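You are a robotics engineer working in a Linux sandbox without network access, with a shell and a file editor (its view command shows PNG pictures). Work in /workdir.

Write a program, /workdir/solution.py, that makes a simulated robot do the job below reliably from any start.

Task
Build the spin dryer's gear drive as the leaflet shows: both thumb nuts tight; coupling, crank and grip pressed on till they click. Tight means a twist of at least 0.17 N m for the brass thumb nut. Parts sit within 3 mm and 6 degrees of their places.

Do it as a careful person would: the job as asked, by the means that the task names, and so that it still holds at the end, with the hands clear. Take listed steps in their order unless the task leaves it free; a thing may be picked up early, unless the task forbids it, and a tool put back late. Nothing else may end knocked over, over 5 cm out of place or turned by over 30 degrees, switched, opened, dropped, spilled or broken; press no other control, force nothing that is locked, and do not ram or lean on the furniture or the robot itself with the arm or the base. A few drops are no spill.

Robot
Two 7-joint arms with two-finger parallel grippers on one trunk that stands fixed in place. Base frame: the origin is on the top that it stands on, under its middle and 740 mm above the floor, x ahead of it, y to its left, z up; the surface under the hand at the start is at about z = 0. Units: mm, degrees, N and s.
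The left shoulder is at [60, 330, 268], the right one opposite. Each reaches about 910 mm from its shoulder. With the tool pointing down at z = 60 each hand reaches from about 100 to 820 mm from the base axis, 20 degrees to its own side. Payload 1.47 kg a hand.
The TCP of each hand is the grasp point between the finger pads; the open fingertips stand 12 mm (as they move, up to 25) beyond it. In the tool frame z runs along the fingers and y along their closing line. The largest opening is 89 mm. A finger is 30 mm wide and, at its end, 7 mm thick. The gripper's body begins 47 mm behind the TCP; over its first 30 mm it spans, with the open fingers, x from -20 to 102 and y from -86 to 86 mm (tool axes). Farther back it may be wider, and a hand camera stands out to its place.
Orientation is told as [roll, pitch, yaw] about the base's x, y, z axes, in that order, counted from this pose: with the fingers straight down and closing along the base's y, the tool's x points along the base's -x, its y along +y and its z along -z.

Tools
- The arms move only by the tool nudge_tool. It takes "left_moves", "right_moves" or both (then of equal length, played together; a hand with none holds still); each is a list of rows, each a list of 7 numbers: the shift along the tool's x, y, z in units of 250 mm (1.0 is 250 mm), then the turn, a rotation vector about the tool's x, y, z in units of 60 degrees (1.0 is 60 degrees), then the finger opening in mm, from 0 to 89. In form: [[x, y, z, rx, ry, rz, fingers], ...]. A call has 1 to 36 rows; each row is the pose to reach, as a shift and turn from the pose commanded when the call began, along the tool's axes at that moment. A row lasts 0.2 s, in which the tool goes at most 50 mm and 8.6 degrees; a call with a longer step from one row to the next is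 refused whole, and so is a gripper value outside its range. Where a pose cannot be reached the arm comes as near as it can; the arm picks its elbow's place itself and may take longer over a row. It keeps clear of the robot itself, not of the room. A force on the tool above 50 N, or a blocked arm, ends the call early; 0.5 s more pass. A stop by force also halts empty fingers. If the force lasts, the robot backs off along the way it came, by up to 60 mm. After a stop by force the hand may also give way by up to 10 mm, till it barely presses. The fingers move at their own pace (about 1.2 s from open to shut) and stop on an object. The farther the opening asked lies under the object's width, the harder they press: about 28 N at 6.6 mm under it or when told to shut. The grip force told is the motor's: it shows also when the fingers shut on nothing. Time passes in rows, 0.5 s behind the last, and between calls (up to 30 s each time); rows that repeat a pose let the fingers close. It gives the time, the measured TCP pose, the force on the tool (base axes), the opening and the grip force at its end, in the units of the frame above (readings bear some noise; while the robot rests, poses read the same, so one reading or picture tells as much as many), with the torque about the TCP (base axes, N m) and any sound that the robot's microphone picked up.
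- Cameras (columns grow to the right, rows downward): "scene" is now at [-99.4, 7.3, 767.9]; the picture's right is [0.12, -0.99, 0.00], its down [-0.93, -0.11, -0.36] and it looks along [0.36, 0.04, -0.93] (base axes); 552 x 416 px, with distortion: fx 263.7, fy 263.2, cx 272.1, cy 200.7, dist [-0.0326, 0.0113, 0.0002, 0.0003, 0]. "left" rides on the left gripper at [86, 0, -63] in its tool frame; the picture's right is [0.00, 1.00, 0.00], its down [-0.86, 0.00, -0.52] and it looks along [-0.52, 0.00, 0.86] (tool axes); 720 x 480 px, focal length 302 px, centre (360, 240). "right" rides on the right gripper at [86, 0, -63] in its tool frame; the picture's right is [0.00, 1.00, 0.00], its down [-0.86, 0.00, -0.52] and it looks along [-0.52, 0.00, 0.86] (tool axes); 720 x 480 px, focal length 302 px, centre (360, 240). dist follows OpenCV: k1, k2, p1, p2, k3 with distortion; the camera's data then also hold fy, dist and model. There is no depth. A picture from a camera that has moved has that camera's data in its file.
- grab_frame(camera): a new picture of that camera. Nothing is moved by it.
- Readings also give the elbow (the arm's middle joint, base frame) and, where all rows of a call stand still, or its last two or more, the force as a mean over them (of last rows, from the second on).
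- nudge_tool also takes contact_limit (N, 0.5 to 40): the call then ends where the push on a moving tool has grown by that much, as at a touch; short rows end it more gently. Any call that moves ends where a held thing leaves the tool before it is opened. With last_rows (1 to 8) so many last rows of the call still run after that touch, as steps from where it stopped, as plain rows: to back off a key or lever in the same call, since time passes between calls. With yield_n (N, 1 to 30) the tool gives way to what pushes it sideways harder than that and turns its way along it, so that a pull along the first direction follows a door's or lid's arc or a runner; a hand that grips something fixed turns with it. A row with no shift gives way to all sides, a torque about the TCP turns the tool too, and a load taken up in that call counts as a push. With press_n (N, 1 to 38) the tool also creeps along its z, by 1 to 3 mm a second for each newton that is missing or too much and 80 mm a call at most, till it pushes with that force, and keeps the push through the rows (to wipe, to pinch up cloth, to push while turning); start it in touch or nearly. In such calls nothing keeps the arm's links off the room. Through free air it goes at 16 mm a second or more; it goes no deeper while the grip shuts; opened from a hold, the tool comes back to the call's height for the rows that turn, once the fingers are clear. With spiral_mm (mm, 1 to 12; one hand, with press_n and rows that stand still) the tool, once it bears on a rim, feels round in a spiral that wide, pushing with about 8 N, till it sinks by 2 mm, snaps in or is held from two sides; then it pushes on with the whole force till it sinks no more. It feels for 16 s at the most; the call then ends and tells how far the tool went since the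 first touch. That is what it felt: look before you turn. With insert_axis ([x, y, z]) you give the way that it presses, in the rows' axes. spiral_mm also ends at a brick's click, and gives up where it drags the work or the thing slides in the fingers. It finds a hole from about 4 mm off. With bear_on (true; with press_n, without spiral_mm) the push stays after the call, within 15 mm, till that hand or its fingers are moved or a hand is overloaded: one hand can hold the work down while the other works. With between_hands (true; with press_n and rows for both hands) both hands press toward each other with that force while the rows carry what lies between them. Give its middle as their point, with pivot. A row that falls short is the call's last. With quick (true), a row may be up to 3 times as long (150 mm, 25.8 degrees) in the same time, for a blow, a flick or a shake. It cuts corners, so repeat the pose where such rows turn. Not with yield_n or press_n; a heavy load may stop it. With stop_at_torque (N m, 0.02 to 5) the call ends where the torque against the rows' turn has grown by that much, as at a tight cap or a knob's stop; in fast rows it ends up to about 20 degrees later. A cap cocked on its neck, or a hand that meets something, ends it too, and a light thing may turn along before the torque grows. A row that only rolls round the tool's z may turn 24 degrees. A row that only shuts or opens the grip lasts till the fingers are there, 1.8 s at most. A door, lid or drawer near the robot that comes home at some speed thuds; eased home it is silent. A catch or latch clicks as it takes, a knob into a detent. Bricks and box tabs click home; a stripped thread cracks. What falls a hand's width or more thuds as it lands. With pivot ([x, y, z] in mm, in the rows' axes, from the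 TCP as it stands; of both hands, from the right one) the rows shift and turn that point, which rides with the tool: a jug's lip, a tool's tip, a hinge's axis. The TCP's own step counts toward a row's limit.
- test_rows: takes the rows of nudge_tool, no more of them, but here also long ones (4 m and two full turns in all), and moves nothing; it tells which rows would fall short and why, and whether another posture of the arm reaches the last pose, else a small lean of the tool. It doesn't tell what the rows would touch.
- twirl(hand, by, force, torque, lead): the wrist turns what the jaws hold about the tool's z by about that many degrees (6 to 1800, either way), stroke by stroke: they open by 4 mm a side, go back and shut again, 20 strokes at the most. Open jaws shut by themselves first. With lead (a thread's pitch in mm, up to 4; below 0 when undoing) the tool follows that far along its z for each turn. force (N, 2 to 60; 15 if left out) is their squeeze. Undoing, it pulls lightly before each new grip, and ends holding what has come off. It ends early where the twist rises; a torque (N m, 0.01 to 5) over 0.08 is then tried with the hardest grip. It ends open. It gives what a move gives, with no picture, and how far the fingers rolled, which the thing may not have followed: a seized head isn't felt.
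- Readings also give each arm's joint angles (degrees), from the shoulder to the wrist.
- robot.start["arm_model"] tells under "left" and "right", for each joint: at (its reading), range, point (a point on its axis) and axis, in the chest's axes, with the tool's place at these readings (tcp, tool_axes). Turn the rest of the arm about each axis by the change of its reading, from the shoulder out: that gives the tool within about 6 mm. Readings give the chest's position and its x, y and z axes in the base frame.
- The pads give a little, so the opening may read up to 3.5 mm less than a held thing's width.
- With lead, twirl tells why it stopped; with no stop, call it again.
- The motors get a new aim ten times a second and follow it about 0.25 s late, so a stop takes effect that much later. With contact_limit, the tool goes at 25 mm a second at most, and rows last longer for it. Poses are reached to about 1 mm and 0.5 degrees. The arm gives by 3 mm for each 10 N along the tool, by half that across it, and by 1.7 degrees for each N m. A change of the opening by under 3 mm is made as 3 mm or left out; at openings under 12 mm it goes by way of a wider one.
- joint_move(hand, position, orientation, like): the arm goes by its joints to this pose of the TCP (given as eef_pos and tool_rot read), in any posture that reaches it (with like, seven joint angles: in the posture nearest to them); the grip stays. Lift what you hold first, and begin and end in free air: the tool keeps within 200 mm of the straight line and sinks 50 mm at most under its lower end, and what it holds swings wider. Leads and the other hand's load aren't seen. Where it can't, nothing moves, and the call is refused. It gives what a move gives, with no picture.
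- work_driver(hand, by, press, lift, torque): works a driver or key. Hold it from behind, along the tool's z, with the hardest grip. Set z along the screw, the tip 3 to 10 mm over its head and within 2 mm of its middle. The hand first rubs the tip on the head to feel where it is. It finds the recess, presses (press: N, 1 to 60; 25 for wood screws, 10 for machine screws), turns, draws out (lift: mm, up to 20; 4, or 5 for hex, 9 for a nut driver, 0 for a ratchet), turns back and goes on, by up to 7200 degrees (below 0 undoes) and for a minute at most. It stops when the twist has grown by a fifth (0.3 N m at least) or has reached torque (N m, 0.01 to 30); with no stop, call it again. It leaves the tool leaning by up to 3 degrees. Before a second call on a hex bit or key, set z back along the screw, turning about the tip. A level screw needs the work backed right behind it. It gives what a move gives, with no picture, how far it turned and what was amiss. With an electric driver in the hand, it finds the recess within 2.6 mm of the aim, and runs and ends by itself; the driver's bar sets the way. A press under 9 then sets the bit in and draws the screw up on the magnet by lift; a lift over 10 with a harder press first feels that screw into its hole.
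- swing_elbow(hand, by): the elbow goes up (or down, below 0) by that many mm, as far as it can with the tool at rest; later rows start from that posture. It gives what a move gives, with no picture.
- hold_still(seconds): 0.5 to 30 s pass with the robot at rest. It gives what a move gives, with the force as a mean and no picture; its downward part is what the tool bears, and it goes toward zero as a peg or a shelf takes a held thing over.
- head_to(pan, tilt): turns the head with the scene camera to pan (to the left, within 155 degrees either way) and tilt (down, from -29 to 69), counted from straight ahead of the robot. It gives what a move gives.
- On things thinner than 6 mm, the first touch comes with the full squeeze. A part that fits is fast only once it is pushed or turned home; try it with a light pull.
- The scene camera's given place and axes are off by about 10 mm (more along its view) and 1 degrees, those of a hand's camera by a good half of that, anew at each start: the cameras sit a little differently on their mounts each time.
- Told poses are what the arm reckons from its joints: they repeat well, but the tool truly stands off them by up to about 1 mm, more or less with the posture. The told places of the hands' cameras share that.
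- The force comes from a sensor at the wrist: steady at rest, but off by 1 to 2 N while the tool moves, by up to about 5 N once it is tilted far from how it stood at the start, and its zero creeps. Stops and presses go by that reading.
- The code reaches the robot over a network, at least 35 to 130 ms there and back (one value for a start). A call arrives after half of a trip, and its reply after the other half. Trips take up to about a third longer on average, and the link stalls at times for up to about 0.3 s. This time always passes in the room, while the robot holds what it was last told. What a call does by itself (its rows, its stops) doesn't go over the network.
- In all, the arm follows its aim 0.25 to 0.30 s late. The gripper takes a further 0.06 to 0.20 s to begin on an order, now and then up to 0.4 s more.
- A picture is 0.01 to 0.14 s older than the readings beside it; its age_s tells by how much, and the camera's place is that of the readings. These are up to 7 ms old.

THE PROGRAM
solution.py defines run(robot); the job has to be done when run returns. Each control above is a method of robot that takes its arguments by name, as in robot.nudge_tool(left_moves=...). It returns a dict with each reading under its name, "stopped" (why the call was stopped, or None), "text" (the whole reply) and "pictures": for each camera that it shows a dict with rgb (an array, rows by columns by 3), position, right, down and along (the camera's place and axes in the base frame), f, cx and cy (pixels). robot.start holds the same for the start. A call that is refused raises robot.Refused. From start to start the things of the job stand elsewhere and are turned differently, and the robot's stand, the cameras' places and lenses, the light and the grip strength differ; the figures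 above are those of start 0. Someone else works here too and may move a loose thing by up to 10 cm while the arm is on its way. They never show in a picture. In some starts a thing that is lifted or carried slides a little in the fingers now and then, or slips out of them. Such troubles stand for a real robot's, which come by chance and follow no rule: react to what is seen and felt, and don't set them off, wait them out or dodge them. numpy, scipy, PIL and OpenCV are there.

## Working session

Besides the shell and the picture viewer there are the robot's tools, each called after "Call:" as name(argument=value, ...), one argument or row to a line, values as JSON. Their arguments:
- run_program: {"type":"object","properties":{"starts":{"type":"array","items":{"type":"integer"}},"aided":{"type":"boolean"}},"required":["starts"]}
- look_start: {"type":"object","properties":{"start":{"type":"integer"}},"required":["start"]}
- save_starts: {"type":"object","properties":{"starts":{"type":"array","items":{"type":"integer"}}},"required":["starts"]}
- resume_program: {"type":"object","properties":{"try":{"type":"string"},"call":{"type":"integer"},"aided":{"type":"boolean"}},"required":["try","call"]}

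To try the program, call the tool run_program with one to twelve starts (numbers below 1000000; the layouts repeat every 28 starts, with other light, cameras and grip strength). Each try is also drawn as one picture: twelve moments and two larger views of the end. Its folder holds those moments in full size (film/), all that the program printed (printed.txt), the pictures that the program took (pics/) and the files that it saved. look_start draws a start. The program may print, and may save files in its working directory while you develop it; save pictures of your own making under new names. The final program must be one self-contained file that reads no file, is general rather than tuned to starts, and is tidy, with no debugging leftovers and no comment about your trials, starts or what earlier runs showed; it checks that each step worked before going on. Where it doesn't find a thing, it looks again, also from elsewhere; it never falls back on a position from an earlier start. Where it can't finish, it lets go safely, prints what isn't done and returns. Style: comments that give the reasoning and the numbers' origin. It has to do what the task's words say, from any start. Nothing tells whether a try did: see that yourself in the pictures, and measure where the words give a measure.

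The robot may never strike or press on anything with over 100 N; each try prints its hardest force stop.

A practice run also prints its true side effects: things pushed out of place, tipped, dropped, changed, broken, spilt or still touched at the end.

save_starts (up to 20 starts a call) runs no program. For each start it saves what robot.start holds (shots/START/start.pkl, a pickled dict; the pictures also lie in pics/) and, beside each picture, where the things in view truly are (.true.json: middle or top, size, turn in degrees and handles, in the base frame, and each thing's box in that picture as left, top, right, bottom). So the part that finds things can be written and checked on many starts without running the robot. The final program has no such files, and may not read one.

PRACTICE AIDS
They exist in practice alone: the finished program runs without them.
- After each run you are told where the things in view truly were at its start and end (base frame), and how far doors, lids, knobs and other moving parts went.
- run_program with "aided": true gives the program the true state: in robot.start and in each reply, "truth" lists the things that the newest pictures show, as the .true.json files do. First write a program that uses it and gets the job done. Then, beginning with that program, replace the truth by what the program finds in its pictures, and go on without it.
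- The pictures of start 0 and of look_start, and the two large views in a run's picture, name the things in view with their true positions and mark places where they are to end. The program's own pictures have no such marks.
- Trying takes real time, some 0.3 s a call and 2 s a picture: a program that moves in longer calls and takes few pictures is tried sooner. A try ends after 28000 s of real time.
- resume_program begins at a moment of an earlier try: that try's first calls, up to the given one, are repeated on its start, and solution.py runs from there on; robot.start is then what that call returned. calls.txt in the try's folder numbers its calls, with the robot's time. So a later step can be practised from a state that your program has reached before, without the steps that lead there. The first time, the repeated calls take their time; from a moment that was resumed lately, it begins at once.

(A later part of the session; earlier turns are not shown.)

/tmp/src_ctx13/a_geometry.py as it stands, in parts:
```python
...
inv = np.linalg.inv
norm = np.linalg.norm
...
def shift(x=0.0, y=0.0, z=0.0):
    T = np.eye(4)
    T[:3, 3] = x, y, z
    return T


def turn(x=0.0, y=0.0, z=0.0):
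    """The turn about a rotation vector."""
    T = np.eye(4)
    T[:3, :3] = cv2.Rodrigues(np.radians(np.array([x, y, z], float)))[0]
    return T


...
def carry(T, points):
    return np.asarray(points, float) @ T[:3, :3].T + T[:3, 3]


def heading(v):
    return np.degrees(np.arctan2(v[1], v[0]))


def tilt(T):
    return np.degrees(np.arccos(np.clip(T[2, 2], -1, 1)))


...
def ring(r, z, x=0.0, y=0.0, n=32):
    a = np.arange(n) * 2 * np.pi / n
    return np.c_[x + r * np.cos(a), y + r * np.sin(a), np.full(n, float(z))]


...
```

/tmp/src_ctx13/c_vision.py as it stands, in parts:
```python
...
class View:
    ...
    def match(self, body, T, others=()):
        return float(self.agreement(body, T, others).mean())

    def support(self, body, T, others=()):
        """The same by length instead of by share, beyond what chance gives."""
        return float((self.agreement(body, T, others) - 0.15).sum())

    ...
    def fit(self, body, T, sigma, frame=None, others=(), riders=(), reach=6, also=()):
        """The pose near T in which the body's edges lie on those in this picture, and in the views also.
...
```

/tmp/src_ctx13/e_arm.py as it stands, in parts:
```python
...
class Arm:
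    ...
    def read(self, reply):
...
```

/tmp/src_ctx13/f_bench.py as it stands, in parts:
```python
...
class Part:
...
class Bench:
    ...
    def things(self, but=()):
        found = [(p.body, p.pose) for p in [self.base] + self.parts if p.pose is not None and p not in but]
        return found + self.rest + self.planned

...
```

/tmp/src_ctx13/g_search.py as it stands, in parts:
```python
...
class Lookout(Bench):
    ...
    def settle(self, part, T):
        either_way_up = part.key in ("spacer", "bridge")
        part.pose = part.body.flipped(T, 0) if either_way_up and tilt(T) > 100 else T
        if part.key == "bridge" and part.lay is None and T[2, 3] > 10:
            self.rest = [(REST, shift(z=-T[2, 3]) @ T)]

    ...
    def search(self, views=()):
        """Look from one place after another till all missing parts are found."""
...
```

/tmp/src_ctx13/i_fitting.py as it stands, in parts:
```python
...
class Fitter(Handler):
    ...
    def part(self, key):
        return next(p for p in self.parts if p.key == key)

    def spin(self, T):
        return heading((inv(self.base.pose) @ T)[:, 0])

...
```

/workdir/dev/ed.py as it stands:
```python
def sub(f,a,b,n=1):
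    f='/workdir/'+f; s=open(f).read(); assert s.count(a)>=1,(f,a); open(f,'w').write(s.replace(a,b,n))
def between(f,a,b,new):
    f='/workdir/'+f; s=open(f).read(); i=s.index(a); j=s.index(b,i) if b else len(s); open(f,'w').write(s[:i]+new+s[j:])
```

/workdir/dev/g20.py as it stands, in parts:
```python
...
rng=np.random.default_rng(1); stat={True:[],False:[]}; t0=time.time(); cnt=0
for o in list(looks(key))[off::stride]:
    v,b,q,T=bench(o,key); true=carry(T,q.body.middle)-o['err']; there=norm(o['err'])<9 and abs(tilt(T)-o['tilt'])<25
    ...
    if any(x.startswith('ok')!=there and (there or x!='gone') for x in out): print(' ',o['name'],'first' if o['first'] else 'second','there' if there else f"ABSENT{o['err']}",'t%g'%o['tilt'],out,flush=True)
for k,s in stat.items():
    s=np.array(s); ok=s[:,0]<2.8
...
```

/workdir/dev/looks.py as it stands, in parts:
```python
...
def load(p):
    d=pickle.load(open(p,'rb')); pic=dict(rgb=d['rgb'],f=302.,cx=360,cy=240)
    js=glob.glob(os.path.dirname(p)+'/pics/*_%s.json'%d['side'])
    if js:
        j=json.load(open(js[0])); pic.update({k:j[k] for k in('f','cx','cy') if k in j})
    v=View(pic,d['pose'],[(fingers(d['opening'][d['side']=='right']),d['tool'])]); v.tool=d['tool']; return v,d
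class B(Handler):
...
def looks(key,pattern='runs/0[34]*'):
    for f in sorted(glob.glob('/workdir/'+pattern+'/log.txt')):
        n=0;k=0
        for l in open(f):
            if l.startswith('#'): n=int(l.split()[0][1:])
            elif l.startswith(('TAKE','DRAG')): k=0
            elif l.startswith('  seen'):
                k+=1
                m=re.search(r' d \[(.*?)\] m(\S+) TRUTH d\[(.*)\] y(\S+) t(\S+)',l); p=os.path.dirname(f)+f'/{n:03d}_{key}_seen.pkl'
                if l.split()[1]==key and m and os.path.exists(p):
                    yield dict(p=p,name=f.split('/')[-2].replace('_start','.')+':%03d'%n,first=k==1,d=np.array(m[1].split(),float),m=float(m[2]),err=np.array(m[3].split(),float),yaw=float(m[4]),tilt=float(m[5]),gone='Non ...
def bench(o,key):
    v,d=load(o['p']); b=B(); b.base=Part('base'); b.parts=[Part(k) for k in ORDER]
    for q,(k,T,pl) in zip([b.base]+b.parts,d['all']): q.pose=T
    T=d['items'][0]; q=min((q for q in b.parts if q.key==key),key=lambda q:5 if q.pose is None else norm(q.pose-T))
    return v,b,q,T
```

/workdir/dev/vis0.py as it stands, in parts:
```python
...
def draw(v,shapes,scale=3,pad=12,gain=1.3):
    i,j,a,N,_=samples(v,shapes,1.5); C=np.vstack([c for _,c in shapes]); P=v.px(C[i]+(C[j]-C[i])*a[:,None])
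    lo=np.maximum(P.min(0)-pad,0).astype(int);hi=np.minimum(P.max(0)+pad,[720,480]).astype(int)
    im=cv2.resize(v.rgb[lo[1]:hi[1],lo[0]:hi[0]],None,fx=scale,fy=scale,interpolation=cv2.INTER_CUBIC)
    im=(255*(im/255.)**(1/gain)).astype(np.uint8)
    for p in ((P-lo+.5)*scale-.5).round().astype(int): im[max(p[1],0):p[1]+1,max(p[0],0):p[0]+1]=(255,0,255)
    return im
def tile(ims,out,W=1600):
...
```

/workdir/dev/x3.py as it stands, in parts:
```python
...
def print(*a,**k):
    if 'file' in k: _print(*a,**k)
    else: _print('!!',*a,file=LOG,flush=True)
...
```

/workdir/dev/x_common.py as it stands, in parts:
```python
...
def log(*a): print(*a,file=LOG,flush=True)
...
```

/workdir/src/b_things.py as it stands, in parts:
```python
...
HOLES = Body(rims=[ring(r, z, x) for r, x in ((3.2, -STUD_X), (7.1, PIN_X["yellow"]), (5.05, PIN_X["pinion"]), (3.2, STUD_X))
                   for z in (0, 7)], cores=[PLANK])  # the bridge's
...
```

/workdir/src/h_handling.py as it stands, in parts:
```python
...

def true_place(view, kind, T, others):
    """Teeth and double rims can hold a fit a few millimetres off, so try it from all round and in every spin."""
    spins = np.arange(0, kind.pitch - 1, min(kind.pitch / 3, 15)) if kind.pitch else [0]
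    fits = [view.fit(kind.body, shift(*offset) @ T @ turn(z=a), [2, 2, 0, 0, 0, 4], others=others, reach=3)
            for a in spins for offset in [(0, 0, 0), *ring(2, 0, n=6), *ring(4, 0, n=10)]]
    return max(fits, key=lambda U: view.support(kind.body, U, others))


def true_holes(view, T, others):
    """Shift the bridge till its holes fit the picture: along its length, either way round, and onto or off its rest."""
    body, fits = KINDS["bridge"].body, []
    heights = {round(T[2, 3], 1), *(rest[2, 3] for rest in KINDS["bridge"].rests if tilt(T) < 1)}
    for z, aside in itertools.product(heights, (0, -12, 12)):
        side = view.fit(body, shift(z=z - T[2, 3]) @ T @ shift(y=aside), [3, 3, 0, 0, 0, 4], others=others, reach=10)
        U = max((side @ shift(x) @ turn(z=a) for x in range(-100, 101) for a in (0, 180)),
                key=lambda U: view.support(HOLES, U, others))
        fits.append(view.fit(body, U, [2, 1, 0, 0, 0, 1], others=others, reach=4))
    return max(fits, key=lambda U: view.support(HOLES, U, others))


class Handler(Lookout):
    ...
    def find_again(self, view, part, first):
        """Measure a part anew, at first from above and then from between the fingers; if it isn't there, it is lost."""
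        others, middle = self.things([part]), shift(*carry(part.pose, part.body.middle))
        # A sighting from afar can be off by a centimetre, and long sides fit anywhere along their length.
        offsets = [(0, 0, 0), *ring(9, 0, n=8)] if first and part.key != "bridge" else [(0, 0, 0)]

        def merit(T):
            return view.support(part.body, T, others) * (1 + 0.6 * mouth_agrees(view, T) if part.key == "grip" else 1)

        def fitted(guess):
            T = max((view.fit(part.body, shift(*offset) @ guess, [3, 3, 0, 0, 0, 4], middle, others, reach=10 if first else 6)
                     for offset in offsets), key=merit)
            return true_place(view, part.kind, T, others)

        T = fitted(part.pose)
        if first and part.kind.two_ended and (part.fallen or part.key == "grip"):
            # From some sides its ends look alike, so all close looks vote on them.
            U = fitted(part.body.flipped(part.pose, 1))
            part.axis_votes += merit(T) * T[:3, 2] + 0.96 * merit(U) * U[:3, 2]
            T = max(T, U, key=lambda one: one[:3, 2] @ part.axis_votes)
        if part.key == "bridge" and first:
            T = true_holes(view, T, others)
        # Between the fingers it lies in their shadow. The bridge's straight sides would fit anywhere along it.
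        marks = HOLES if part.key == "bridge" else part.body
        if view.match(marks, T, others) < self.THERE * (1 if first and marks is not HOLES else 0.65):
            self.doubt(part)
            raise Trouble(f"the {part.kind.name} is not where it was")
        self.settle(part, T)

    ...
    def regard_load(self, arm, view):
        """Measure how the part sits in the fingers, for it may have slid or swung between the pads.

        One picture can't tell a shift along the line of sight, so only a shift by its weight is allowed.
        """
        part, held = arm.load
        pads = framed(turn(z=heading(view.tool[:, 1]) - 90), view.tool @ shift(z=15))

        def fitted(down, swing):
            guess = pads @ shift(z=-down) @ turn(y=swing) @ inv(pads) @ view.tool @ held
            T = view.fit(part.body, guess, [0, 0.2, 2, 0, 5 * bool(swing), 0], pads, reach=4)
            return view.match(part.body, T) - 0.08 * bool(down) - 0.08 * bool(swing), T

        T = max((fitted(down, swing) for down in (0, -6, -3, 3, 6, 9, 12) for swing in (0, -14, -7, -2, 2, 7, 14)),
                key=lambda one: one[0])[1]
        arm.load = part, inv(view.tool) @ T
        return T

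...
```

```bash
cd /workdir && export OMP_NUM_THREADS=1 OPENBLAS_NUM_THREADS=1; python - <<'EOF'
exec(open('dev/ed.py').read())
sub('dev/g20.py',"for o in list(looks(key))[off::stride]:","for o in [o for o in looks(key) if not (os.environ.get('SECOND') and o['first'])][off::stride]:")
EOF
(SECOND=1 SRC=/tmp/src_ctx13 python dev/g20.py bridge 3 > /tmp/o1.txt 2>&1; python dev/g20.py coupling 1 2 0 > /tmp/o3.txt 2>&1 ) & SECOND=1 timeout 500 python dev/g20.py bridge 3 > /tmp/o2.txt 2>&1; wait; tail -n 14 /tmp/o1.txt /tmp/o2.txt /tmp/o3.txt| cut -c1-150
```

```text
==> /tmp/o1.txt <==
  040.131:424 second there t0 ['gone', 'gone', 'gone', 'gone']
  040.131:464 second there t0 ['gone', 'gone', 'gone', 'gone']
  040.131:499 second there t0 ['ok 0.26', 'ok 0.26', 'gone', 'gone']
  040.132:254 second there t0 ['ok 0.27', 'gone', 'ok 0.27', 'ok 0.27']
  040.136:378 second there t0 ['ok 0.27', 'gone', 'ok 0.27', 'ok 0.27']
  040.157:365 second ABSENT[-0.1  0.5 -0.4] t168 ['ok 0.39']
  040.157:385 second ABSENT[ 0.3  0.1 -0.5] t179 ['ok 0.53']
  043.171:241 second there t0 ['gone', 'gone', 'gone', 'gone']
  043.171:252 second there t0 ['gone', 'gone', 'ok 0.46', 'gone']
Traceback (most recent call last):
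  File "/workdir/dev/g20.py", line 19, in <module>
    s=np.array(s); ok=s[:,0]<2.8
                      ~^^^^^
IndexError: too many indices for array: array is 1-dimensional, but 2 were indexed

==> /tmp/o2.txt <==
  040.137:206 second there t0 ['BAD[-1. -3. -0.] 0.26', 'BAD[-1. -3. -0.] 0.26', 'BAD[-1. -3. -0.] 0.26', 'ok 0.26']
  040.157:385 second ABSENT[ 0.3  0.1 -0.5] t179 ['ok 0.53']
  041.159:183 second there t0 ['gone', 'gone', 'gone', 'gone']
  043.171:241 second there t0 ['gone', 'gone', 'gone', 'gone']
  043.171:252 second there t0 ['gone', 'gone', 'gone', 'gone']
  043.175:158 second there t0 ['gone', 'gone', 'gone', 'gone']
  043.178:138 second there t0 ['gone', 'gone', 'gone', 'gone']
  043.180:135 second there t0 ['gone', 'gone', 'gone', 'gone']
  043.181:152 second there t0 ['gone', 'gone', 'gone', 'gone']
Traceback (most recent call last):
  File "/workdir/dev/g20.py", line 19, in <module>
    s=np.array(s); ok=s[:,0]<2.8
                      ~^^^^^
IndexError: too many indices for array: array is 1-dimensional, but 2 were indexed

==> /tmp/o3.txt <==
  036.3:715 second there t87 ['BAD[ 2. -3.  0.] 0.60', 'BAD[ 2. -3.  0.] 0.60']
  040.131:820 first there t87 ['BAD[-3.  1. -0.] 0.66', 'BAD[-3.  1. -0.] 0.67']
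  040.131:837 first there t87 ['BAD[-3.  1. -0.] 0.63', 'BAD[-3.  1. -0.] 0.64']
  040.131:855 first there t87 ['BAD[-3.  2. -0.] 0.67', 'BAD[-3.  2. -0.] 0.67']
  040.131:872 first there t87 ['BAD[-3.  1. -0.] 0.69', 'BAD[-3.  1. -0.] 0.67']
  040.131:888 first there t87 ['BAD[-3.  2. -0.] 0.69', 'BAD[-3.  2. -0.] 0.68']
coupling first 40 bad 10 gone 0 err 1.08 match [0.55 0.57 0.65]
coupling second 154 bad 2 gone 0 err 0.87 match [0.35 0.42 0.54]
1.93 s each
```

```bash
cd /workdir && grep -c . /tmp/o1.txt /tmp/o2.txt; python - <<'EOF'
exec(open('/workdir/dev/looks.py').read())
ims=[]
for o in looks('bridge','runs/04[03]*'):
    if o['name'] in('043.171:241','043.175:158','040.131:424','040.132:254'):
        v,b,q,T=bench(o,'bridge'); print(o['name'],o['d'],o['err'],show if 0 else T[:3,3],heading(T[:,0]),o['yaw'])
        im=draw(v,[(q.body,T)],2,10); ims.append(im)
tile(ims,'dev/v.png')
EOF
```

```text
/tmp/o1.txt:32
/tmp/o2.txt:42
040.131:424 [0. 0.] [-1.9 -0.4 -0.5] [-150.88  149.61    0.  ] 35.70177556018768 36.0
040.132:254 [0.1 0.3] [ 0.5 -0.1 -0.5] [ 330.45 -150.06    0.  ] -108.17399606865811 -108.0
043.171:241 [0. 0.] [-0.4 -0.1 -0.5] [ 309.57 -170.11   14.  ] -72.66976866933828 -73.0
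043.175:158 [0.2 0.5] [ 0.2  0.5 -0.5] [ 352.17 -522.49   14.  ] -81.05690819194972 -81.0
```

View /workdir/dev/v.png

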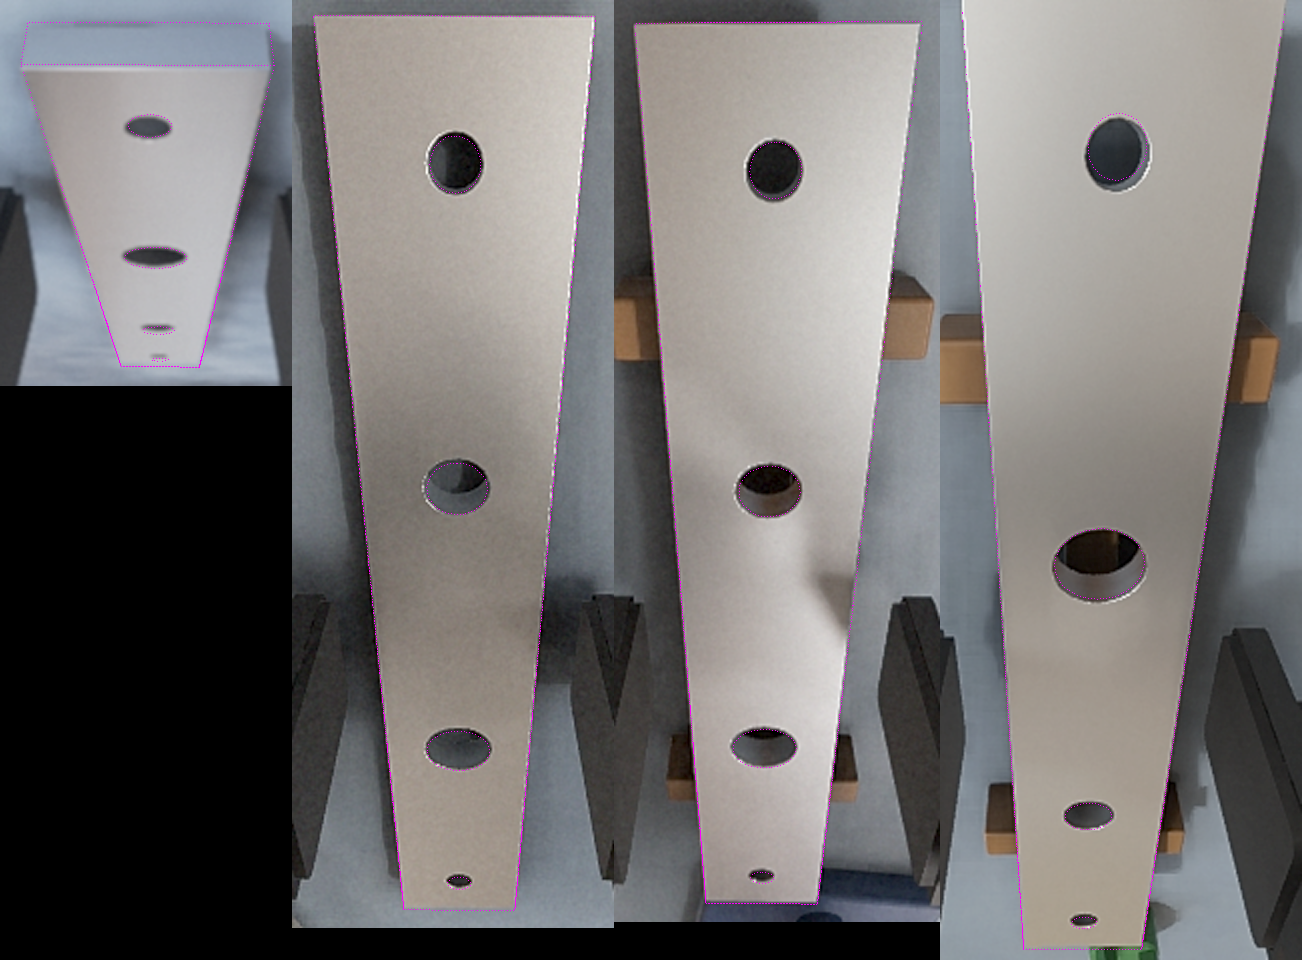

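```bash
cd /workdir && export OMP_NUM_THREADS=1 OPENBLAS_NUM_THREADS=1; python - <<'EOF'
exec(open('dev/ed.py').read())
f='src/h_handling.py'
between(f,'def true_place(','def true_holes(','''def true_place(view, body, pitch, T, others):
    """Teeth and double rims can hold a fit a few millimetres off, so try it from all round and in every spin."""
    spins = np.arange(0, pitch - 1, min(pitch / 3, 15)) if pitch else [0]
    fits = [view.fit(body, shift(*offset) @ T @ turn(z=a), [2, 2, 0, 0, 0, 4], others=others, reach=3)
            for a in spins for offset in [(0, 0, 0), *ring(2, 0, n=6), *ring(4, 0, n=10)]]
    return max(fits, key=lambda U: view.support(body, U, others))


''')
sub(f,"return true_place(view, part.kind, T, others)","return true_place(view, marks, part.kind.pitch, T, others)")
sub(f,'''        # A sighting from afar can be off by a centimetre, and long sides fit anywhere along their length.
        offsets = [(0, 0, 0), *ring(9, 0, n=8)] if first and part.key != "bridge" else [(0, 0, 0)]
''','''        marks = HOLES if part.key == "bridge" else part.body  # its straight sides would fit anywhere along it
        offsets = [(0, 0, 0), *ring(9, 0, n=8 * first)]  # a sighting from afar can be off by a centimetre
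''')
sub(f,'''        # Between the fingers it lies in their shadow. The bridge's straight sides would fit anywhere along it.
        marks = HOLES if part.key == "bridge" else part.body
''','''        # Between the fingers it lies in their shadow.
''')
sub('dev/g20.py',"for k,s in stat.items():","for k,s in [o for o in stat.items() if o[1]]:")
EOF
grep -n -A4 "^def ring" src/a_geometry.py
(python dev/g20.py bridge 0 > /tmp/o1.txt 2>&1 ) & SECOND=1 timeout 500 python dev/g20.py bridge 3 > /tmp/o2.txt 2>&1; wait; tail -n 14 /tmp/o1.txt /tmp/o2.txt | cut -c1-150
```

```text
74:def ring(r, z, x=0.0, y=0.0, n=32):
75-    a = np.arange(n) * 2 * np.pi / n
76-    return np.c_[x + r * np.cos(a), y + r * np.sin(a), np.full(n, float(z))]
77-
78-
Still running in the background as job /tmp/bash_jobs.1000/028d9eadf7e7 (pid 13668).
```

```bash
cat /tmp/bash_jobs.1000/028d9eadf7e7/stdout | tail -32; cat /tmp/bash_jobs.1000/028d9eadf7e7/stderr | tail
```

```text
78-
==> /tmp/o1.txt <==
  041.168:215 first ABSENT[  4.2  61.7 -14.5] t0 ['ok 0.89']
  041.168:220 first ABSENT[  5.4  78.5 -14.5] t0 ['ok 0.60']
  041.168:224 first ABSENT[ -2.    4.2 -14.5] t0 ['ok 0.63']
  041.168:228 first ABSENT[ -2.3  -5.7 -14.5] t0 ['ok 0.72']
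  041.168:238 first ABSENT[ -0.2  13.8 -14.5] t0 ['ok 0.62']
  041.168:245 first ABSENT[ -2.5  -6.3 -14.5] t0 ['ok 0.77']
  041.168:249 first ABSENT[ -2.2  -5.5 -14.5] t0 ['ok 0.76']
  041.168:260 first ABSENT[  0.1  14.2 -14.5] t0 ['ok 0.55']
  041.168:267 first ABSENT[ -2.4  -6.3 -14.5] t0 ['ok 0.76']
  041.168:271 first ABSENT[ -2.4  -6.3 -14.5] t0 ['ok 0.75']
  041.168:279 first ABSENT[  0.1  14.1 -14.5] t0 ['ok 0.59']
bridge first 111 bad 1 gone 0 err 0.89 match [0.43 0.52 0.68]
bridge second 105 bad 3 gone 0 err 0.86 match [0.29 0.37 0.49]
2.47 s each

==> /tmp/o2.txt <==
  034.25:190 second ABSENT[-0.5  1.   0.5] t175 ['ok 0.35']
  035.19:280 second ABSENT[-0.2  0.8 -0.9] t162 ['ok 0.30']
  035.19:399 second ABSENT[ 0.1 -0.3 -0.5] t180 ['ok 0.56']
  035.19:417 second ABSENT[-0.5  0.9 -0.5] t180 ['ok 0.43']
  035.25:212 second there t0 ['BAD[-2. -2. -0.] 0.38', 'ok 0.38', 'ok 0.39', 'ok 0.39']
  035.25:243 second ABSENT[-1.1  0.8  0.4] t175 ['ok 0.36']
  036.19:324 second ABSENT[ 0.3 -1.2 -0.5] t180 ['ok 0.68']
  040.131:277 second there t0 ['ok 0.43', 'ok 0.43', 'ok 0.43', 'BAD[-3.  0. -0.] 0.43']
  040.131:405 second there t0 ['ok 0.44', 'ok 0.44', 'BAD[ 0.  3. -0.] 0.44', 'BAD[ 0.  3. -0.] 0.44']
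  040.133:335 second there t0 ['BAD[ 3.  0. -0.] 0.40', 'BAD[ 3.  0. -0.] 0.39', 'BAD[ 3.  0. -0.] 0.39', 'BAD[ 3.  0. -0.] 0.40']
  040.157:365 second ABSENT[-0.1  0.5 -0.4] t168 ['ok 0.56']
  040.157:385 second ABSENT[ 0.3  0.1 -0.5] t179 ['ok 0.54']
bridge second 420 bad 11 gone 0 err 0.88 match [0.25 0.37 0.49]
0.24 s each
```

```bash
cd /workdir && export OMP_NUM_THREADS=1 OPENBLAS_NUM_THREADS=1; cat > dev/g21.py <<'EOF'
# close looks where the part has been moved away by 20..90 mm: how often is it taken to be there?
exec(open('/workdir/dev/looks.py').read())
rng=np.random.default_rng(1)
for key in sys.argv[1:]:
    stat={True:[],False:[]}; L=list(looks(key,'runs/04*')); L=[L[i] for i in rng.permutation(len(L))[:36]]
    for o in L:
        v,b,q,T=bench(o,key); b.THERE=0; r=rng.uniform(20,60); a=rng.uniform(0,7)
        U=shift(r*np.cos(a),r*np.sin(a))@T
        q.pose=U; q.axis_votes=np.zeros(3); b.settle(q,U); b.find_again(v,q,o['first'])
        if norm(carry(q.pose,q.body.middle)-carry(T,q.body.middle))>6: stat[o['first']].append(v.match(HOLES if key=='bridge' else q.body,q.pose,b.things([q])))
    print(key,'first',np.sort(stat[True])[::-1][:5],len(stat[True]),'second',np.sort(stat[False])[::-1][:5],len(stat[False]),flush=True)
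EOF
(SRC=/tmp/src_ctx13 python dev/g21.py pinion white spacer yellow bridge nut coupling crank grip > /tmp/o1.txt 2>&1 ) & timeout 570 python dev/g21.py pinion white spacer yellow bridge nut coupling crank grip > /tmp/o2.txt 2>&1; wait; tail -n 14 /tmp/o1.txt /tmp/o2.txt | cut -c1-150
```

```text
==> /tmp/o1.txt <==
pinion first [0.35 0.28 0.28 0.27 0.21] 21 second [0.22 0.21 0.21 0.17 0.14] 15
white first [0.28 0.24 0.24 0.22 0.21] 13 second [0.29 0.24 0.23 0.22 0.22] 23
spacer first [0.56 0.24 0.21 0.2  0.19] 19 second [0.26 0.17 0.16 0.15 0.14] 17
yellow first [0.24 0.22 0.22 0.22 0.2 ] 20 second [0.21 0.2  0.18 0.17 0.16] 16
bridge first [0.89 0.4  0.37 0.34 0.33] 16 second [0.15 0.13 0.11 0.1  0.1 ] 13
nut first [0.37 0.25 0.23 0.21 0.19] 19 second [0.28 0.18 0.17 0.16 0.15] 17
coupling first [0.41 0.31 0.27 0.21 0.17] 21 second [0.18 0.16 0.14 0.14 0.13] 15
crank first [0.3  0.3  0.3  0.26 0.24] 21 second [0.26 0.19 0.18 0.18 0.13] 15
grip first [0.48 0.34 0.29 0.28 0.24] 15 second [0.43 0.41 0.37 0.18 0.14] 21

==> /tmp/o2.txt <==
pinion first [0.36 0.33 0.29 0.29 0.28] 21 second [0.31 0.25 0.22 0.2  0.19] 15
white first [0.29 0.27 0.26 0.24 0.23] 13 second [0.31 0.28 0.25 0.24 0.23] 23
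spacer first [0.58 0.33 0.25 0.24 0.22] 19 second [0.32 0.21 0.2  0.19 0.18] 17
yellow first [0.25 0.24 0.24 0.23 0.2 ] 20 second [0.22 0.21 0.21 0.2  0.19] 16
bridge first [0.89 0.47 0.36 0.32 0.27] 16 second [0.24 0.18 0.16 0.16 0.15] 13
nut first [0.34 0.24 0.23 0.23 0.22] 19 second [0.28 0.27 0.2  0.19 0.19] 17
coupling first [0.42 0.38 0.33 0.25 0.2 ] 21 second [0.2  0.19 0.18 0.17 0.15] 15
crank first [0.34 0.32 0.3  0.29 0.26] 21 second [0.27 0.22 0.22 0.2  0.15] 15
grip first [0.48 0.34 0.3  0.28 0.26] 15 second [0.44 0.42 0.37 0.26 0.22] 21
```

```bash
cd /workdir && export OMP_NUM_THREADS=1 OPENBLAS_NUM_THREADS=1; python - <<'EOF'
exec(open('dev/ed.py').read())
f='src/h_handling.py'
sub(f,"(1 if first and marks is not HOLES else 0.65)","(1 if first else 0.8)")
EOF
cat > dev/g22.py <<'EOF'
# regard_load on the recorded looks: errors in tilt and place
exec(open('/workdir/dev/looks.py').read())
part_i=int(sys.argv[1]); keys=sys.argv[2:]; rows=[]
class A: pass
for f in sorted(glob.glob('/workdir/runs/0[34]*/log.txt'))[part_i::2]:
    n=0; held=None
    for l in open(f):
        if l.startswith('#'): n=int(l.split()[0][1:])
        elif l.startswith('TAKE'): key=l.split()[1]; held=None
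        elif l.startswith('  held'):
            p=os.path.dirname(f)+f'/{n:03d}_{key}_shut.pkl'
            if os.path.exists(p): d=pickle.load(open(p,'rb')); held=inv(d['tool'])@d['items'][0]
        elif l.startswith('  load') and held is not None and (not keys or key in keys):
            m=re.search(r'TRUTH d\[(.*)\] y(\S+) t(\S+)',l); p=os.path.dirname(f)+f'/{n:03d}_{key}_load.pkl'
            if not m or not os.path.exists(p): continue
            v,d=load(p); q=Part(key); a=A(); a.load=q,held; true=carry(d['items'][0],q.body.middle)-np.array(m[1].split(),float)
            T0=v.tool@held; T=B().regard_load(a,v); held=a.load[1]
            fold=lambda t:min(t,180-t)
            rows.append((f.split('/')[-2].replace('_start','.')+':%03d'%n,key,fold(float(m[3])),fold(tilt(T0)),fold(tilt(T)),carry(T0,q.body.middle)-true,carry(T,q.body.middle)-true,v.match(q.body,T0),v.match(q.body,T)))
pickle.dump(rows,open(f'/tmp/g22_{part_i}.pkl','wb'))
EOF
cat > dev/g22s.py <<'EOF'
import pickle,numpy as np
np.set_printoptions(precision=0,suppress=True)
rows=sorted(pickle.load(open('/tmp/g22_0.pkl','rb'))+pickle.load(open('/tmp/g22_1.pkl','rb')),key=lambda r:r[1::-1]); n=0
for r in rows:
    bad=abs(r[2]-r[4])>4 or np.linalg.norm(r[6][:2])>3.5; before=abs(r[2]-r[3])>4 or np.linalg.norm(r[5][:2])>3.5
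    n+=before and not bad
    if bad: print(r[0],r[1],'true %.0f prior %.0f fit %.0f'%r[2:5],r[5],r[6],'%.2f %.2f'%r[7:])
print(len(rows),'mended',n)
EOF
(python dev/g22.py 0 spacer nut coupling grip &  python dev/g22.py 1 spacer nut coupling grip; wait); python dev/g22s.py
```

```text
043.172:327 coupling true 0 prior 0 fit 6 [ 4.  3. -1.] [ 3.  2. -4.] 0.14 0.48
031.21:377 grip true 6 prior 0 fit 0 [ 1.  1. -1.] [ 1.  1. -5.] 0.18 0.52
036.3:909 grip true 89 prior 90 fit 84 [-1.  1. -1.] [-1.  2.  1.] 0.50 0.87
039.125:600 grip true 90 prior 90 fit 84 [1. 0. 1.] [-0.  0.  2.] 0.41 0.55
039.125:622 grip true 1 prior 0 fit 14 [ 0. -1. -1.] [ 2.  2. -1.] 0.74 0.91
041.170:566 grip true 90 prior 0 fit 0 [ 8. -2. -4.] [ 8. -2. -5.] 0.17 0.21
043.171:625 grip true 90 prior 90 fit 85 [ 0.  1. -1.] [0. 1. 1.] 0.50 0.86
043.171:660 grip true 1 prior 0 fit 9 [-0.  0.  1.] [ 2.  2. -1.] 0.67 0.91
043.176:441 grip true 0 prior 0 fit 5 [0. 0. 0.] [ 1.  1. -0.] 0.45 0.71
031.18:190 nut true 54 prior 0 fit 13 [ 2.  2. -5.] [ 1.  0. -5.] 0.15 0.34
031.18:224 nut true 5 prior 0 fit 0 [-1. -0.  1.] [-1. -0.  1.] 0.49 0.53
031.18:254 nut true 54 prior 0 fit 0 [ 3.  2. -5.] [3. 2. 0.] 0.18 0.25
035.19:540 nut true 2 prior 0 fit 0 [ 3. -7. -0.] [ 3. -7. -1.] 0.30 0.46
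035.19:556 nut true 0 prior 0 fit 7 [-5.  2. -0.] [-6.  2.  1.] 0.35 0.57
035.19:616 nut true 2 prior 0 fit 6 [0. 0. 2.] [-0.  0.  0.] 0.46 0.63
035.25:291 nut true 0 prior 0 fit 3 [ 23. -70.  75.] [ 24. -70.  76.] 0.50 0.75
035.3:508 nut true 0 prior 0 fit 5 [ 4. -4. -0.] [ 4. -4.  1.] 0.36 0.53
036.11:432 nut true 1 prior 0 fit 7 [-0.  0. -1.] [0. 0. 0.] 0.36 0.54
036.11:561 nut true 0 prior 0 fit 5 [0. 0. 2.] [-0.  0.  1.] 0.45 0.69
036.12:411 nut true 87 prior 90 fit 81 [ 0.  1. -1.] [-0.  0. -1.] 0.39 0.65
040.131:708 nut true 1 prior 0 fit 22 [-0. -0.  3.] [ 3.  1. -1.] 0.39 0.69
040.157:466 nut true 2 prior 0 fit 7 [ 0.  0. -0.] [ 1. -0. -1.] 0.61 0.75
041.160:245 nut true 1 prior 0 fit 0 [ 4. -2. -1.] [ 4. -2. -1.] 0.45 0.46
031.19:081 spacer true 0 prior 0 fit 12 [ 0. -1. -1.] [-0.  1. -3.] 0.28 0.46
035.0:116 spacer true 90 prior 90 fit 73 [-0.  0.  1.] [-0.  3.  2.] 0.35 0.54
036.19:152 spacer true 0 prior 0 fit 11 [ 1. -1. -0.] [ 0. -0. -2.] 0.26 0.44
036.1:357 spacer true 0 prior 0 fit 12 [ 1. -0.  0.] [ 1.  2. -1.] 0.38 0.51
036.3:364 spacer true 0 prior 0 fit 11 [-0. -1. -0.] [-0.  1. -2.] 0.43 0.52
040.131:118 spacer true 0 prior 0 fit 15 [ 1. -2.  0.] [-0. -0. -2.] 0.31 0.43
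040.132:159 spacer true 0 prior 0 fit 5 [-1.  0. -0.] [-0. -0.  0.] 0.38 0.47
040.157:220 spacer true 83 prior 90 fit 90 [ 0. -0. -1.] [ 0. -0. -1.] 0.49 0.50
040.157:239 spacer true 1 prior 0 fit 5 [ 0.  0. -0.] [ 1.  0. -1.] 0.42 0.55
041.166:131 spacer true 0 prior 0 fit 8 [-0.  1. -0.] [-0.  2. -2.] 0.24 0.47
043.179:099 spacer true 0 prior 0 fit 14 [ 0. -2. -1.] [-0.  0. -3.] 0.33 0.45
043.181:112 spacer true 0 prior 0 fit 14 [ 0. -0.  0.] [ 0.  2. -2.] 0.29 0.41
420 mended 2
```

```bash
cd /workdir && export OMP_NUM_THREADS=1 OPENBLAS_NUM_THREADS=1; (python dev/g22.py 0 pinion white yellow bridge crank &  python dev/g22.py 1 pinion white yellow bridge crank; wait); sed -i 's/    if bad: print(r\[0\]/    if bad or before: print("BAD " if bad else "mend",r[0]/' dev/g22s.py; python dev/g22s.py
```

```text
mend 040.131:268 bridge true 8 prior 0 fit 7 [-1. -1. -7.] [ 0. -0. -2.] 0.07 0.37
mend 040.131:360 bridge true 8 prior 0 fit 5 [-1. -0. -3.] [ 0. -0. -1.] 0.07 0.41
mend 031.16:420 crank true 5 prior 0 fit 4 [1. 1. 2.] [-0.  1. -0.] 0.18 0.53
mend 041.161:515 crank true 5 prior 0 fit 5 [ 0.  2. -2.] [-1.  1. -1.] 0.18 0.39
BAD  043.171:556 crank true 1 prior 0 fit 6 [-0.  1. -0.] [-1.  0.  0.] 0.21 0.41
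mend 043.175:392 crank true 9 prior 0 fit 8 [-0. -1. -1.] [-2.  0.  3.] 0.20 0.55
BAD  031.21:063 pinion true 0 prior 0 fit 5 [ 1. -2. -0.] [ 1. -2.  0.] 0.28 0.36
BAD  034.22:068 pinion true 82 prior 81 fit 81 [-4. -1. -0.] [-4. -1. -0.] 0.29 0.31
BAD  036.12:085 pinion true 77 prior 82 fit 82 [-0.  1. -2.] [-0.  1. -2.] 0.29 0.45
BAD  040.134:073 pinion true 9 prior 17 fit 17 [2. 2. 3.] [2. 2. 3.] 0.22 0.25
BAD  040.135:148 pinion true 23 prior 17 fit 28 [-0.  3.  2.] [-1.  1.  1.] 0.25 0.46
BAD  043.173:051 pinion true 0 prior 0 fit 4 [ 1.  3. -0.] [1. 2. 0.] 0.23 0.37
BAD  035.3:257 white true 6 prior 0 fit 0 [ 1. -4.  2.] [ 1. -4.  2.] 0.25 0.28
BAD  043.173:082 white true 0 prior 0 fit 0 [ 1. -4.  0.] [ 1. -4.  0.] 0.33 0.34
BAD  034.20:301 yellow true 0 prior 0 fit 0 [111.   3.  52.] [111.   3.  52.] 0.64 0.64
BAD  035.0:209 yellow true 0 prior 0 fit 0 [ -26. -161.   52.] [ -26. -161.   52.] 0.66 0.67
BAD  035.19:205 yellow true 0 prior 34 fit 34 [117. 221.  31.] [117. 221.  29.] 0.34 0.40
BAD  035.19:237 yellow true 0 prior 0 fit 0 [107.  13.  52.] [107.  13.  52.] 0.71 0.72
mend 035.26:209 yellow true 16 prior 24 fit 16 [-2.  3. -1.] [-1.  1.  1.] 0.25 0.52
BAD  035.4:182 yellow true 0 prior 0 fit 0 [ -76. -196.   52.] [ -76. -196.   52.] 0.68 0.68
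BAD  036.6:237 yellow true 0 prior 0 fit 0 [  10. -262.   52.] [  10. -262.   52.] 0.67 0.68
BAD  040.135:393 yellow true 23 prior 23 fit 28 [ 1. -0.  1.] [-1. -0. -1.] 0.27 0.36
477 mended 6
```

```bash
cd /workdir && export OMP_NUM_THREADS=1 OPENBLAS_NUM_THREADS=1; python - <<'EOF'
exec(open('dev/ed.py').read())
f='src/h_handling.py'
sub(f,'''        T = max((fitted(down, swing) for down in (0, -6, -3, 3, 6, 9, 12) for swing in (0, -14, -7, -2, 2, 7, 14)),
                key=lambda one: one[0])[1]
''','''        plumb = part.kind.round and tilt(view.tool @ held) < 10  # then its weight doesn't swing it
        swings = [0] if plumb else (0, -14, -7, -2, 2, 7, 14)
        T = max((fitted(down, swing) for down in (0, -6, -3, 3, 6, 9, 12) for swing in swings), key=lambda one: one[0])[1]
''')
EOF
(python dev/g22.py 0 spacer nut coupling grip &  python dev/g22.py 1 spacer nut coupling grip; wait); python dev/g22s.py; cat dev/fv.py; cat src/d_room.py | sed -n '150,269p'
```

```text
BAD  043.172:327 coupling true 0 prior 0 fit 0 [ 4.  3. -1.] [ 4.  3. -7.] 0.14 0.31
BAD  031.21:377 grip true 6 prior 0 fit 0 [ 1.  1. -1.] [ 1.  1. -5.] 0.18 0.52
BAD  036.3:909 grip true 89 prior 90 fit 84 [-1.  1. -1.] [-1.  2.  1.] 0.50 0.87
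BAD  039.125:600 grip true 90 prior 90 fit 84 [1. 0. 1.] [-0.  0.  2.] 0.41 0.55
BAD  041.170:566 grip true 90 prior 0 fit 0 [ 8. -2. -4.] [ 8. -2. -5.] 0.17 0.21
BAD  043.171:625 grip true 90 prior 90 fit 85 [ 0.  1. -1.] [0. 1. 1.] 0.50 0.86
BAD  031.18:190 nut true 54 prior 0 fit 0 [ 2.  2. -5.] [2. 2. 0.] 0.15 0.23
BAD  031.18:224 nut true 5 prior 0 fit 0 [-1. -0.  1.] [-1. -0.  1.] 0.49 0.53
BAD  031.18:254 nut true 54 prior 0 fit 0 [ 3.  2. -5.] [3. 2. 0.] 0.18 0.25
BAD  035.19:540 nut true 2 prior 0 fit 0 [ 3. -7. -0.] [ 3. -7. -1.] 0.30 0.46
BAD  035.19:556 nut true 0 prior 0 fit 0 [-5.  2. -0.] [-5.  1. -0.] 0.35 0.36
BAD  035.25:291 nut true 0 prior 0 fit 0 [ 23. -70.  75.] [ 23. -70.  76.] 0.50 0.47
BAD  035.3:508 nut true 0 prior 0 fit 0 [ 4. -4. -0.] [ 4. -4. -0.] 0.36 0.37
BAD  036.11:371 nut true 5 prior 0 fit 0 [ 1.  3. -2.] [ 1.  3. -2.] 0.32 0.33
BAD  036.12:411 nut true 87 prior 90 fit 81 [ 0.  1. -1.] [-0.  0. -1.] 0.39 0.65
BAD  036.7:282 nut true 5 prior 0 fit 0 [ 0.  0. -2.] [ 0.  0. -1.] 0.55 0.63
BAD  041.160:245 nut true 1 prior 0 fit 0 [ 4. -2. -1.] [ 4. -2. -1.] 0.45 0.46
BAD  035.0:116 spacer true 90 prior 90 fit 73 [-0.  0.  1.] [-0.  3.  2.] 0.35 0.54
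BAD  040.157:220 spacer true 83 prior 90 fit 90 [ 0. -0. -1.] [ 0. -0. -1.] 0.49 0.50
420 mended 0
exec(open('/workdir/dev/replay.py').read())
def load_free(path):
    d=pickle.load(open(path,'rb')); views=[]
    for png,pose,tool,f,c,blind,top in d['views']:
        v=View(dict(rgb=cv2.imdecode(png,1),f=f[0],fy=f[1],cx=c[0]+.5,cy=c[1]+.5),pose); v.tool=tool
        v.blind,v.top=(np.unpackbits(x).reshape(480,720)>0 for x in (blind,top)); v.tints=tints(v); views.append(v)
    return views,d,[(REST if k=='rest' else KINDS[k].body,T) for k,T in d['things']]
    middle = carry(T, body.middle)
    moved = view.at_height(view.project(middle) + (np.array(where) - slide) / scale, middle[2])
    return best, shift(*(moved - middle)) @ T


def in_sight(view, body, T, blind):
    shape = cv2.dilate(filled([p + 200 for p in view.outline(body, T)], view.size + 400), disc(7)) > 0
    return np.pad(blind, 200, constant_values=True)[shape].sum() < 0.07 * shape.sum()


def sightings(view, kind, blind, where, odds=0.75):
    """(score, pose) of whatever looks like that kind, outside the mask blind, at places where(point)."""
    body, rests = KINDS[kind].body, KINDS[kind].rests
    mask = tinted(view, kind) & ~blind
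    signs = np.float32(2 * mask - 1) * ~blind
    signs[[0, -1]] = signs[:, [0, -1]] = 0
    blobs = cv2.morphologyEx(np.uint8(mask), cv2.MORPH_OPEN, disc(3))
    count, labels, stats, middles = cv2.connectedComponentsWithStats(cv2.dilate(blobs, disc(3)))
    found = []
    for k in range(1, count):
        middle = view.at_height(middles[k], 15)
        pixel = np.dot(middle - view.eye, view.pose[:3, 2]) / view.f[0]  # its size there, in mm
        if not (0.4 < max(stats[k, 2:4]) * pixel / body.radius < 5 and where(middle)):
            continue
        rim = cv2.dilate(np.uint8(labels == k), disc(25)) > cv2.dilate(np.uint8(labels == k), disc(15))
        if view.top[rim].mean() < 0.25:  # a part has the top around it
            continue
        scale = min(1, max(pixel / 1.5, 14 * pixel / body.radius))
        scaled = cv2.resize(signs, None, fx=scale, fy=scale, interpolation=cv2.INTER_AREA)
        step = int(np.clip(600 / body.radius, 6, 20))
        guesses = []
        for rest in rests:
            for spin in range(0, 360, 360 if KINDS[kind].round and abs(rest[2, 2]) > 0.99 else step):
                T = turn(z=spin) @ rest
                own = carry(T, body.middle)
                T = shift(*(view.at_height(middles[k], own[2]) - own)) @ T
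                fill, T = overlay(view, scaled, scale, body, T, int(0.7 * body.radius / pixel * scale) + 2)
                guesses.append((fill * (1 if np.allclose(rest[2, 2:], rests[0][2, 2:], atol=0.1) else odds), T))
        guesses.sort(key=lambda guess: -guess[0])
        tried = [(fill, view.fit(body, T, [4, 4, 0, 0, 0, 6], shift(*carry(T, body.middle))))
                 for fill, T in guesses[:6] if fill > max(0.4, guesses[0][0] - 0.15)]
        if tried:
            score, T = max(((fill * view.match(body, T), T) for fill, T in tried), key=lambda one: one[0])
            if in_sight(view, body, T, blind):  # else it may be a piece of something else
                found.append((score, T))
    return found


def tint_signs(view, kind, others):
    """For each pixel 1 if it may show that kind, -1 if it doesn't, and 0 if there is no telling."""
    tint = tinted(view, kind)
    signs = np.float32(2 * tint - 1) * ~view.blind
    for cover in (view.cover([thing]) for thing in others):  # it may be behind them, or look like them
        signs[cover & (~tint | (tint[cover].sum() > 0.4 * cover.sum()))] = 0
    return signs


def free_sightings(views, kind, near, others, likely):
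    """(score, pose) for a part that may lie anyhow on or against the others, from pictures all round near.

    The poses likely are tried in any case.
    """
    body, corner, cell = KINDS[kind].body, np.r_[near[:2] - 200, -4], 4
    signs, inside, found = [tint_signs(view, kind, others) for view in views], body.filling(80) - body.middle, []

    def votes_at(points):
        return np.mean([map_coordinates(sign, np.moveaxis(view.project(points)[..., ::-1], -1, 0), order=1)
                        for view, sign in zip(views, signs)], axis=0)

    cells = corner + cell * np.moveaxis(np.mgrid[:100, :100, :34], 0, -1)
    votes = votes_at(cells)
    mass = uniform_filter(np.clip(votes - 0.25, 0, 1), int(min(body.radius, 60) / cell) * 2 + 1)

    def fill(turns, places):
        at = (inside @ turns.swapaxes(-1, -2) + places[..., None, :] - corner) / cell
        return map_coordinates(votes, np.moveaxis(at, -1, 0), order=1, cval=-1).mean(-1)

    def refined(T, reach, sigma=(4, 4, 4, 20, 20, 20), odds=1.0):
        T = views[0].fit(body, T, sigma, shift(*carry(T, body.middle)), others, reach=reach, also=views[1:])
        edges = np.mean([view.match(body, T, others) for view in views])
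        score = odds * edges * np.clip(votes_at(carry(T, inside + body.middle)).mean() + 0.3, 0, 1)
        floor = carry(T, body.points)[:, 2].min()
        if abs(floor) < 5:
            return score * min(1, 1.15 - abs(floor) / 10), shift(z=-floor) @ T
        return score * (1 if floor > 0 and gap(body, T, others) < 5 else 0.4), T  # nothing floats

    for _ in range(3):
        peak = cells[np.unravel_index(mass.argmax(), mass.shape)]
        mass[norm(cells - peak, axis=-1) < 1.5 * body.radius] = -1
        # Random poses each climb to where the body is best filled with its tint; then the edges decide.
        turns = Rotation.random(300, RANDOM).as_matrix()
        places = peak + RANDOM.normal(0, body.radius / 6, (300, 3))
        fills = fill(turns, places)
        for stride in np.geomspace(body.radius / 4, 0.7, 80):
            new_turns = Rotation.from_rotvec(RANDOM.normal(0, stride / body.radius, (300, 3))).as_matrix() @ turns
            new_places = places + RANDOM.normal(0, stride / 2, (300, 3))
            new_fills = fill(new_turns, new_places)
            k = new_fills > fills
            turns[k], places[k], fills[k] = new_turns[k], new_places[k], new_fills[k]
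        for k in [k for k in np.argsort(-fills)[:16] if fills[k] > 0.2]:
            T = shift(*places[k])
            T[:3, :3] = turns[k]
            found.append(refined(T @ shift(*-body.middle), 6))
    found.sort(key=lambda one: -one[0])
    for _, T in found[:3]:
        level = framed(turn(z=heading(T[:, 0])), T @ shift(*body.middle)) @ shift(*-body.middle)
        found += [refined(U, 6) for U in (level, body.flipped(level, 0))]
        found += [refined(U, 4) for U in [T] + [body.flipped(T, axis) for axis in range(3)]]
    found += [refined(T, 6, *how) for T in likely for how in ((), ((4, 4, 2, 0, 0, 10), 1.1))]
    levers = np.sqrt(body.radius ** 2 - (np.ptp(body.points, axis=0) / 2) ** 2).clip(12)
    for _ in range(16):  # shaking it by about 4 mm frees the best one from neighbouring edges
        shake = shift(*body.middle + RANDOM.normal(0, 2, 3)) @ turn(*RANDOM.normal(0, 230 / levers)) @ shift(*-body.middle)
        found.append(refined(max(found, key=lambda one: one[0])[1] @ shake, 6))
    if KINDS[kind].two_ended:  # its drum fits either way up; the right way explains more edges
        score, T = max(found, key=lambda one: one[0])
        drum_middle = shift(*body.lumps[0].mean(0))
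        rivals = [refined(T @ drum_middle @ turn(x=180) @ turn(z=a) @ inv(drum_middle), 4) for a in (0, 40, 80)]
        found.append((score + 0.01, max([T] + [U for other, U in rivals if other > 0.7 * score],
                                        key=lambda U: sum(view.support(body, U, others) for view in views))))
    return found
```

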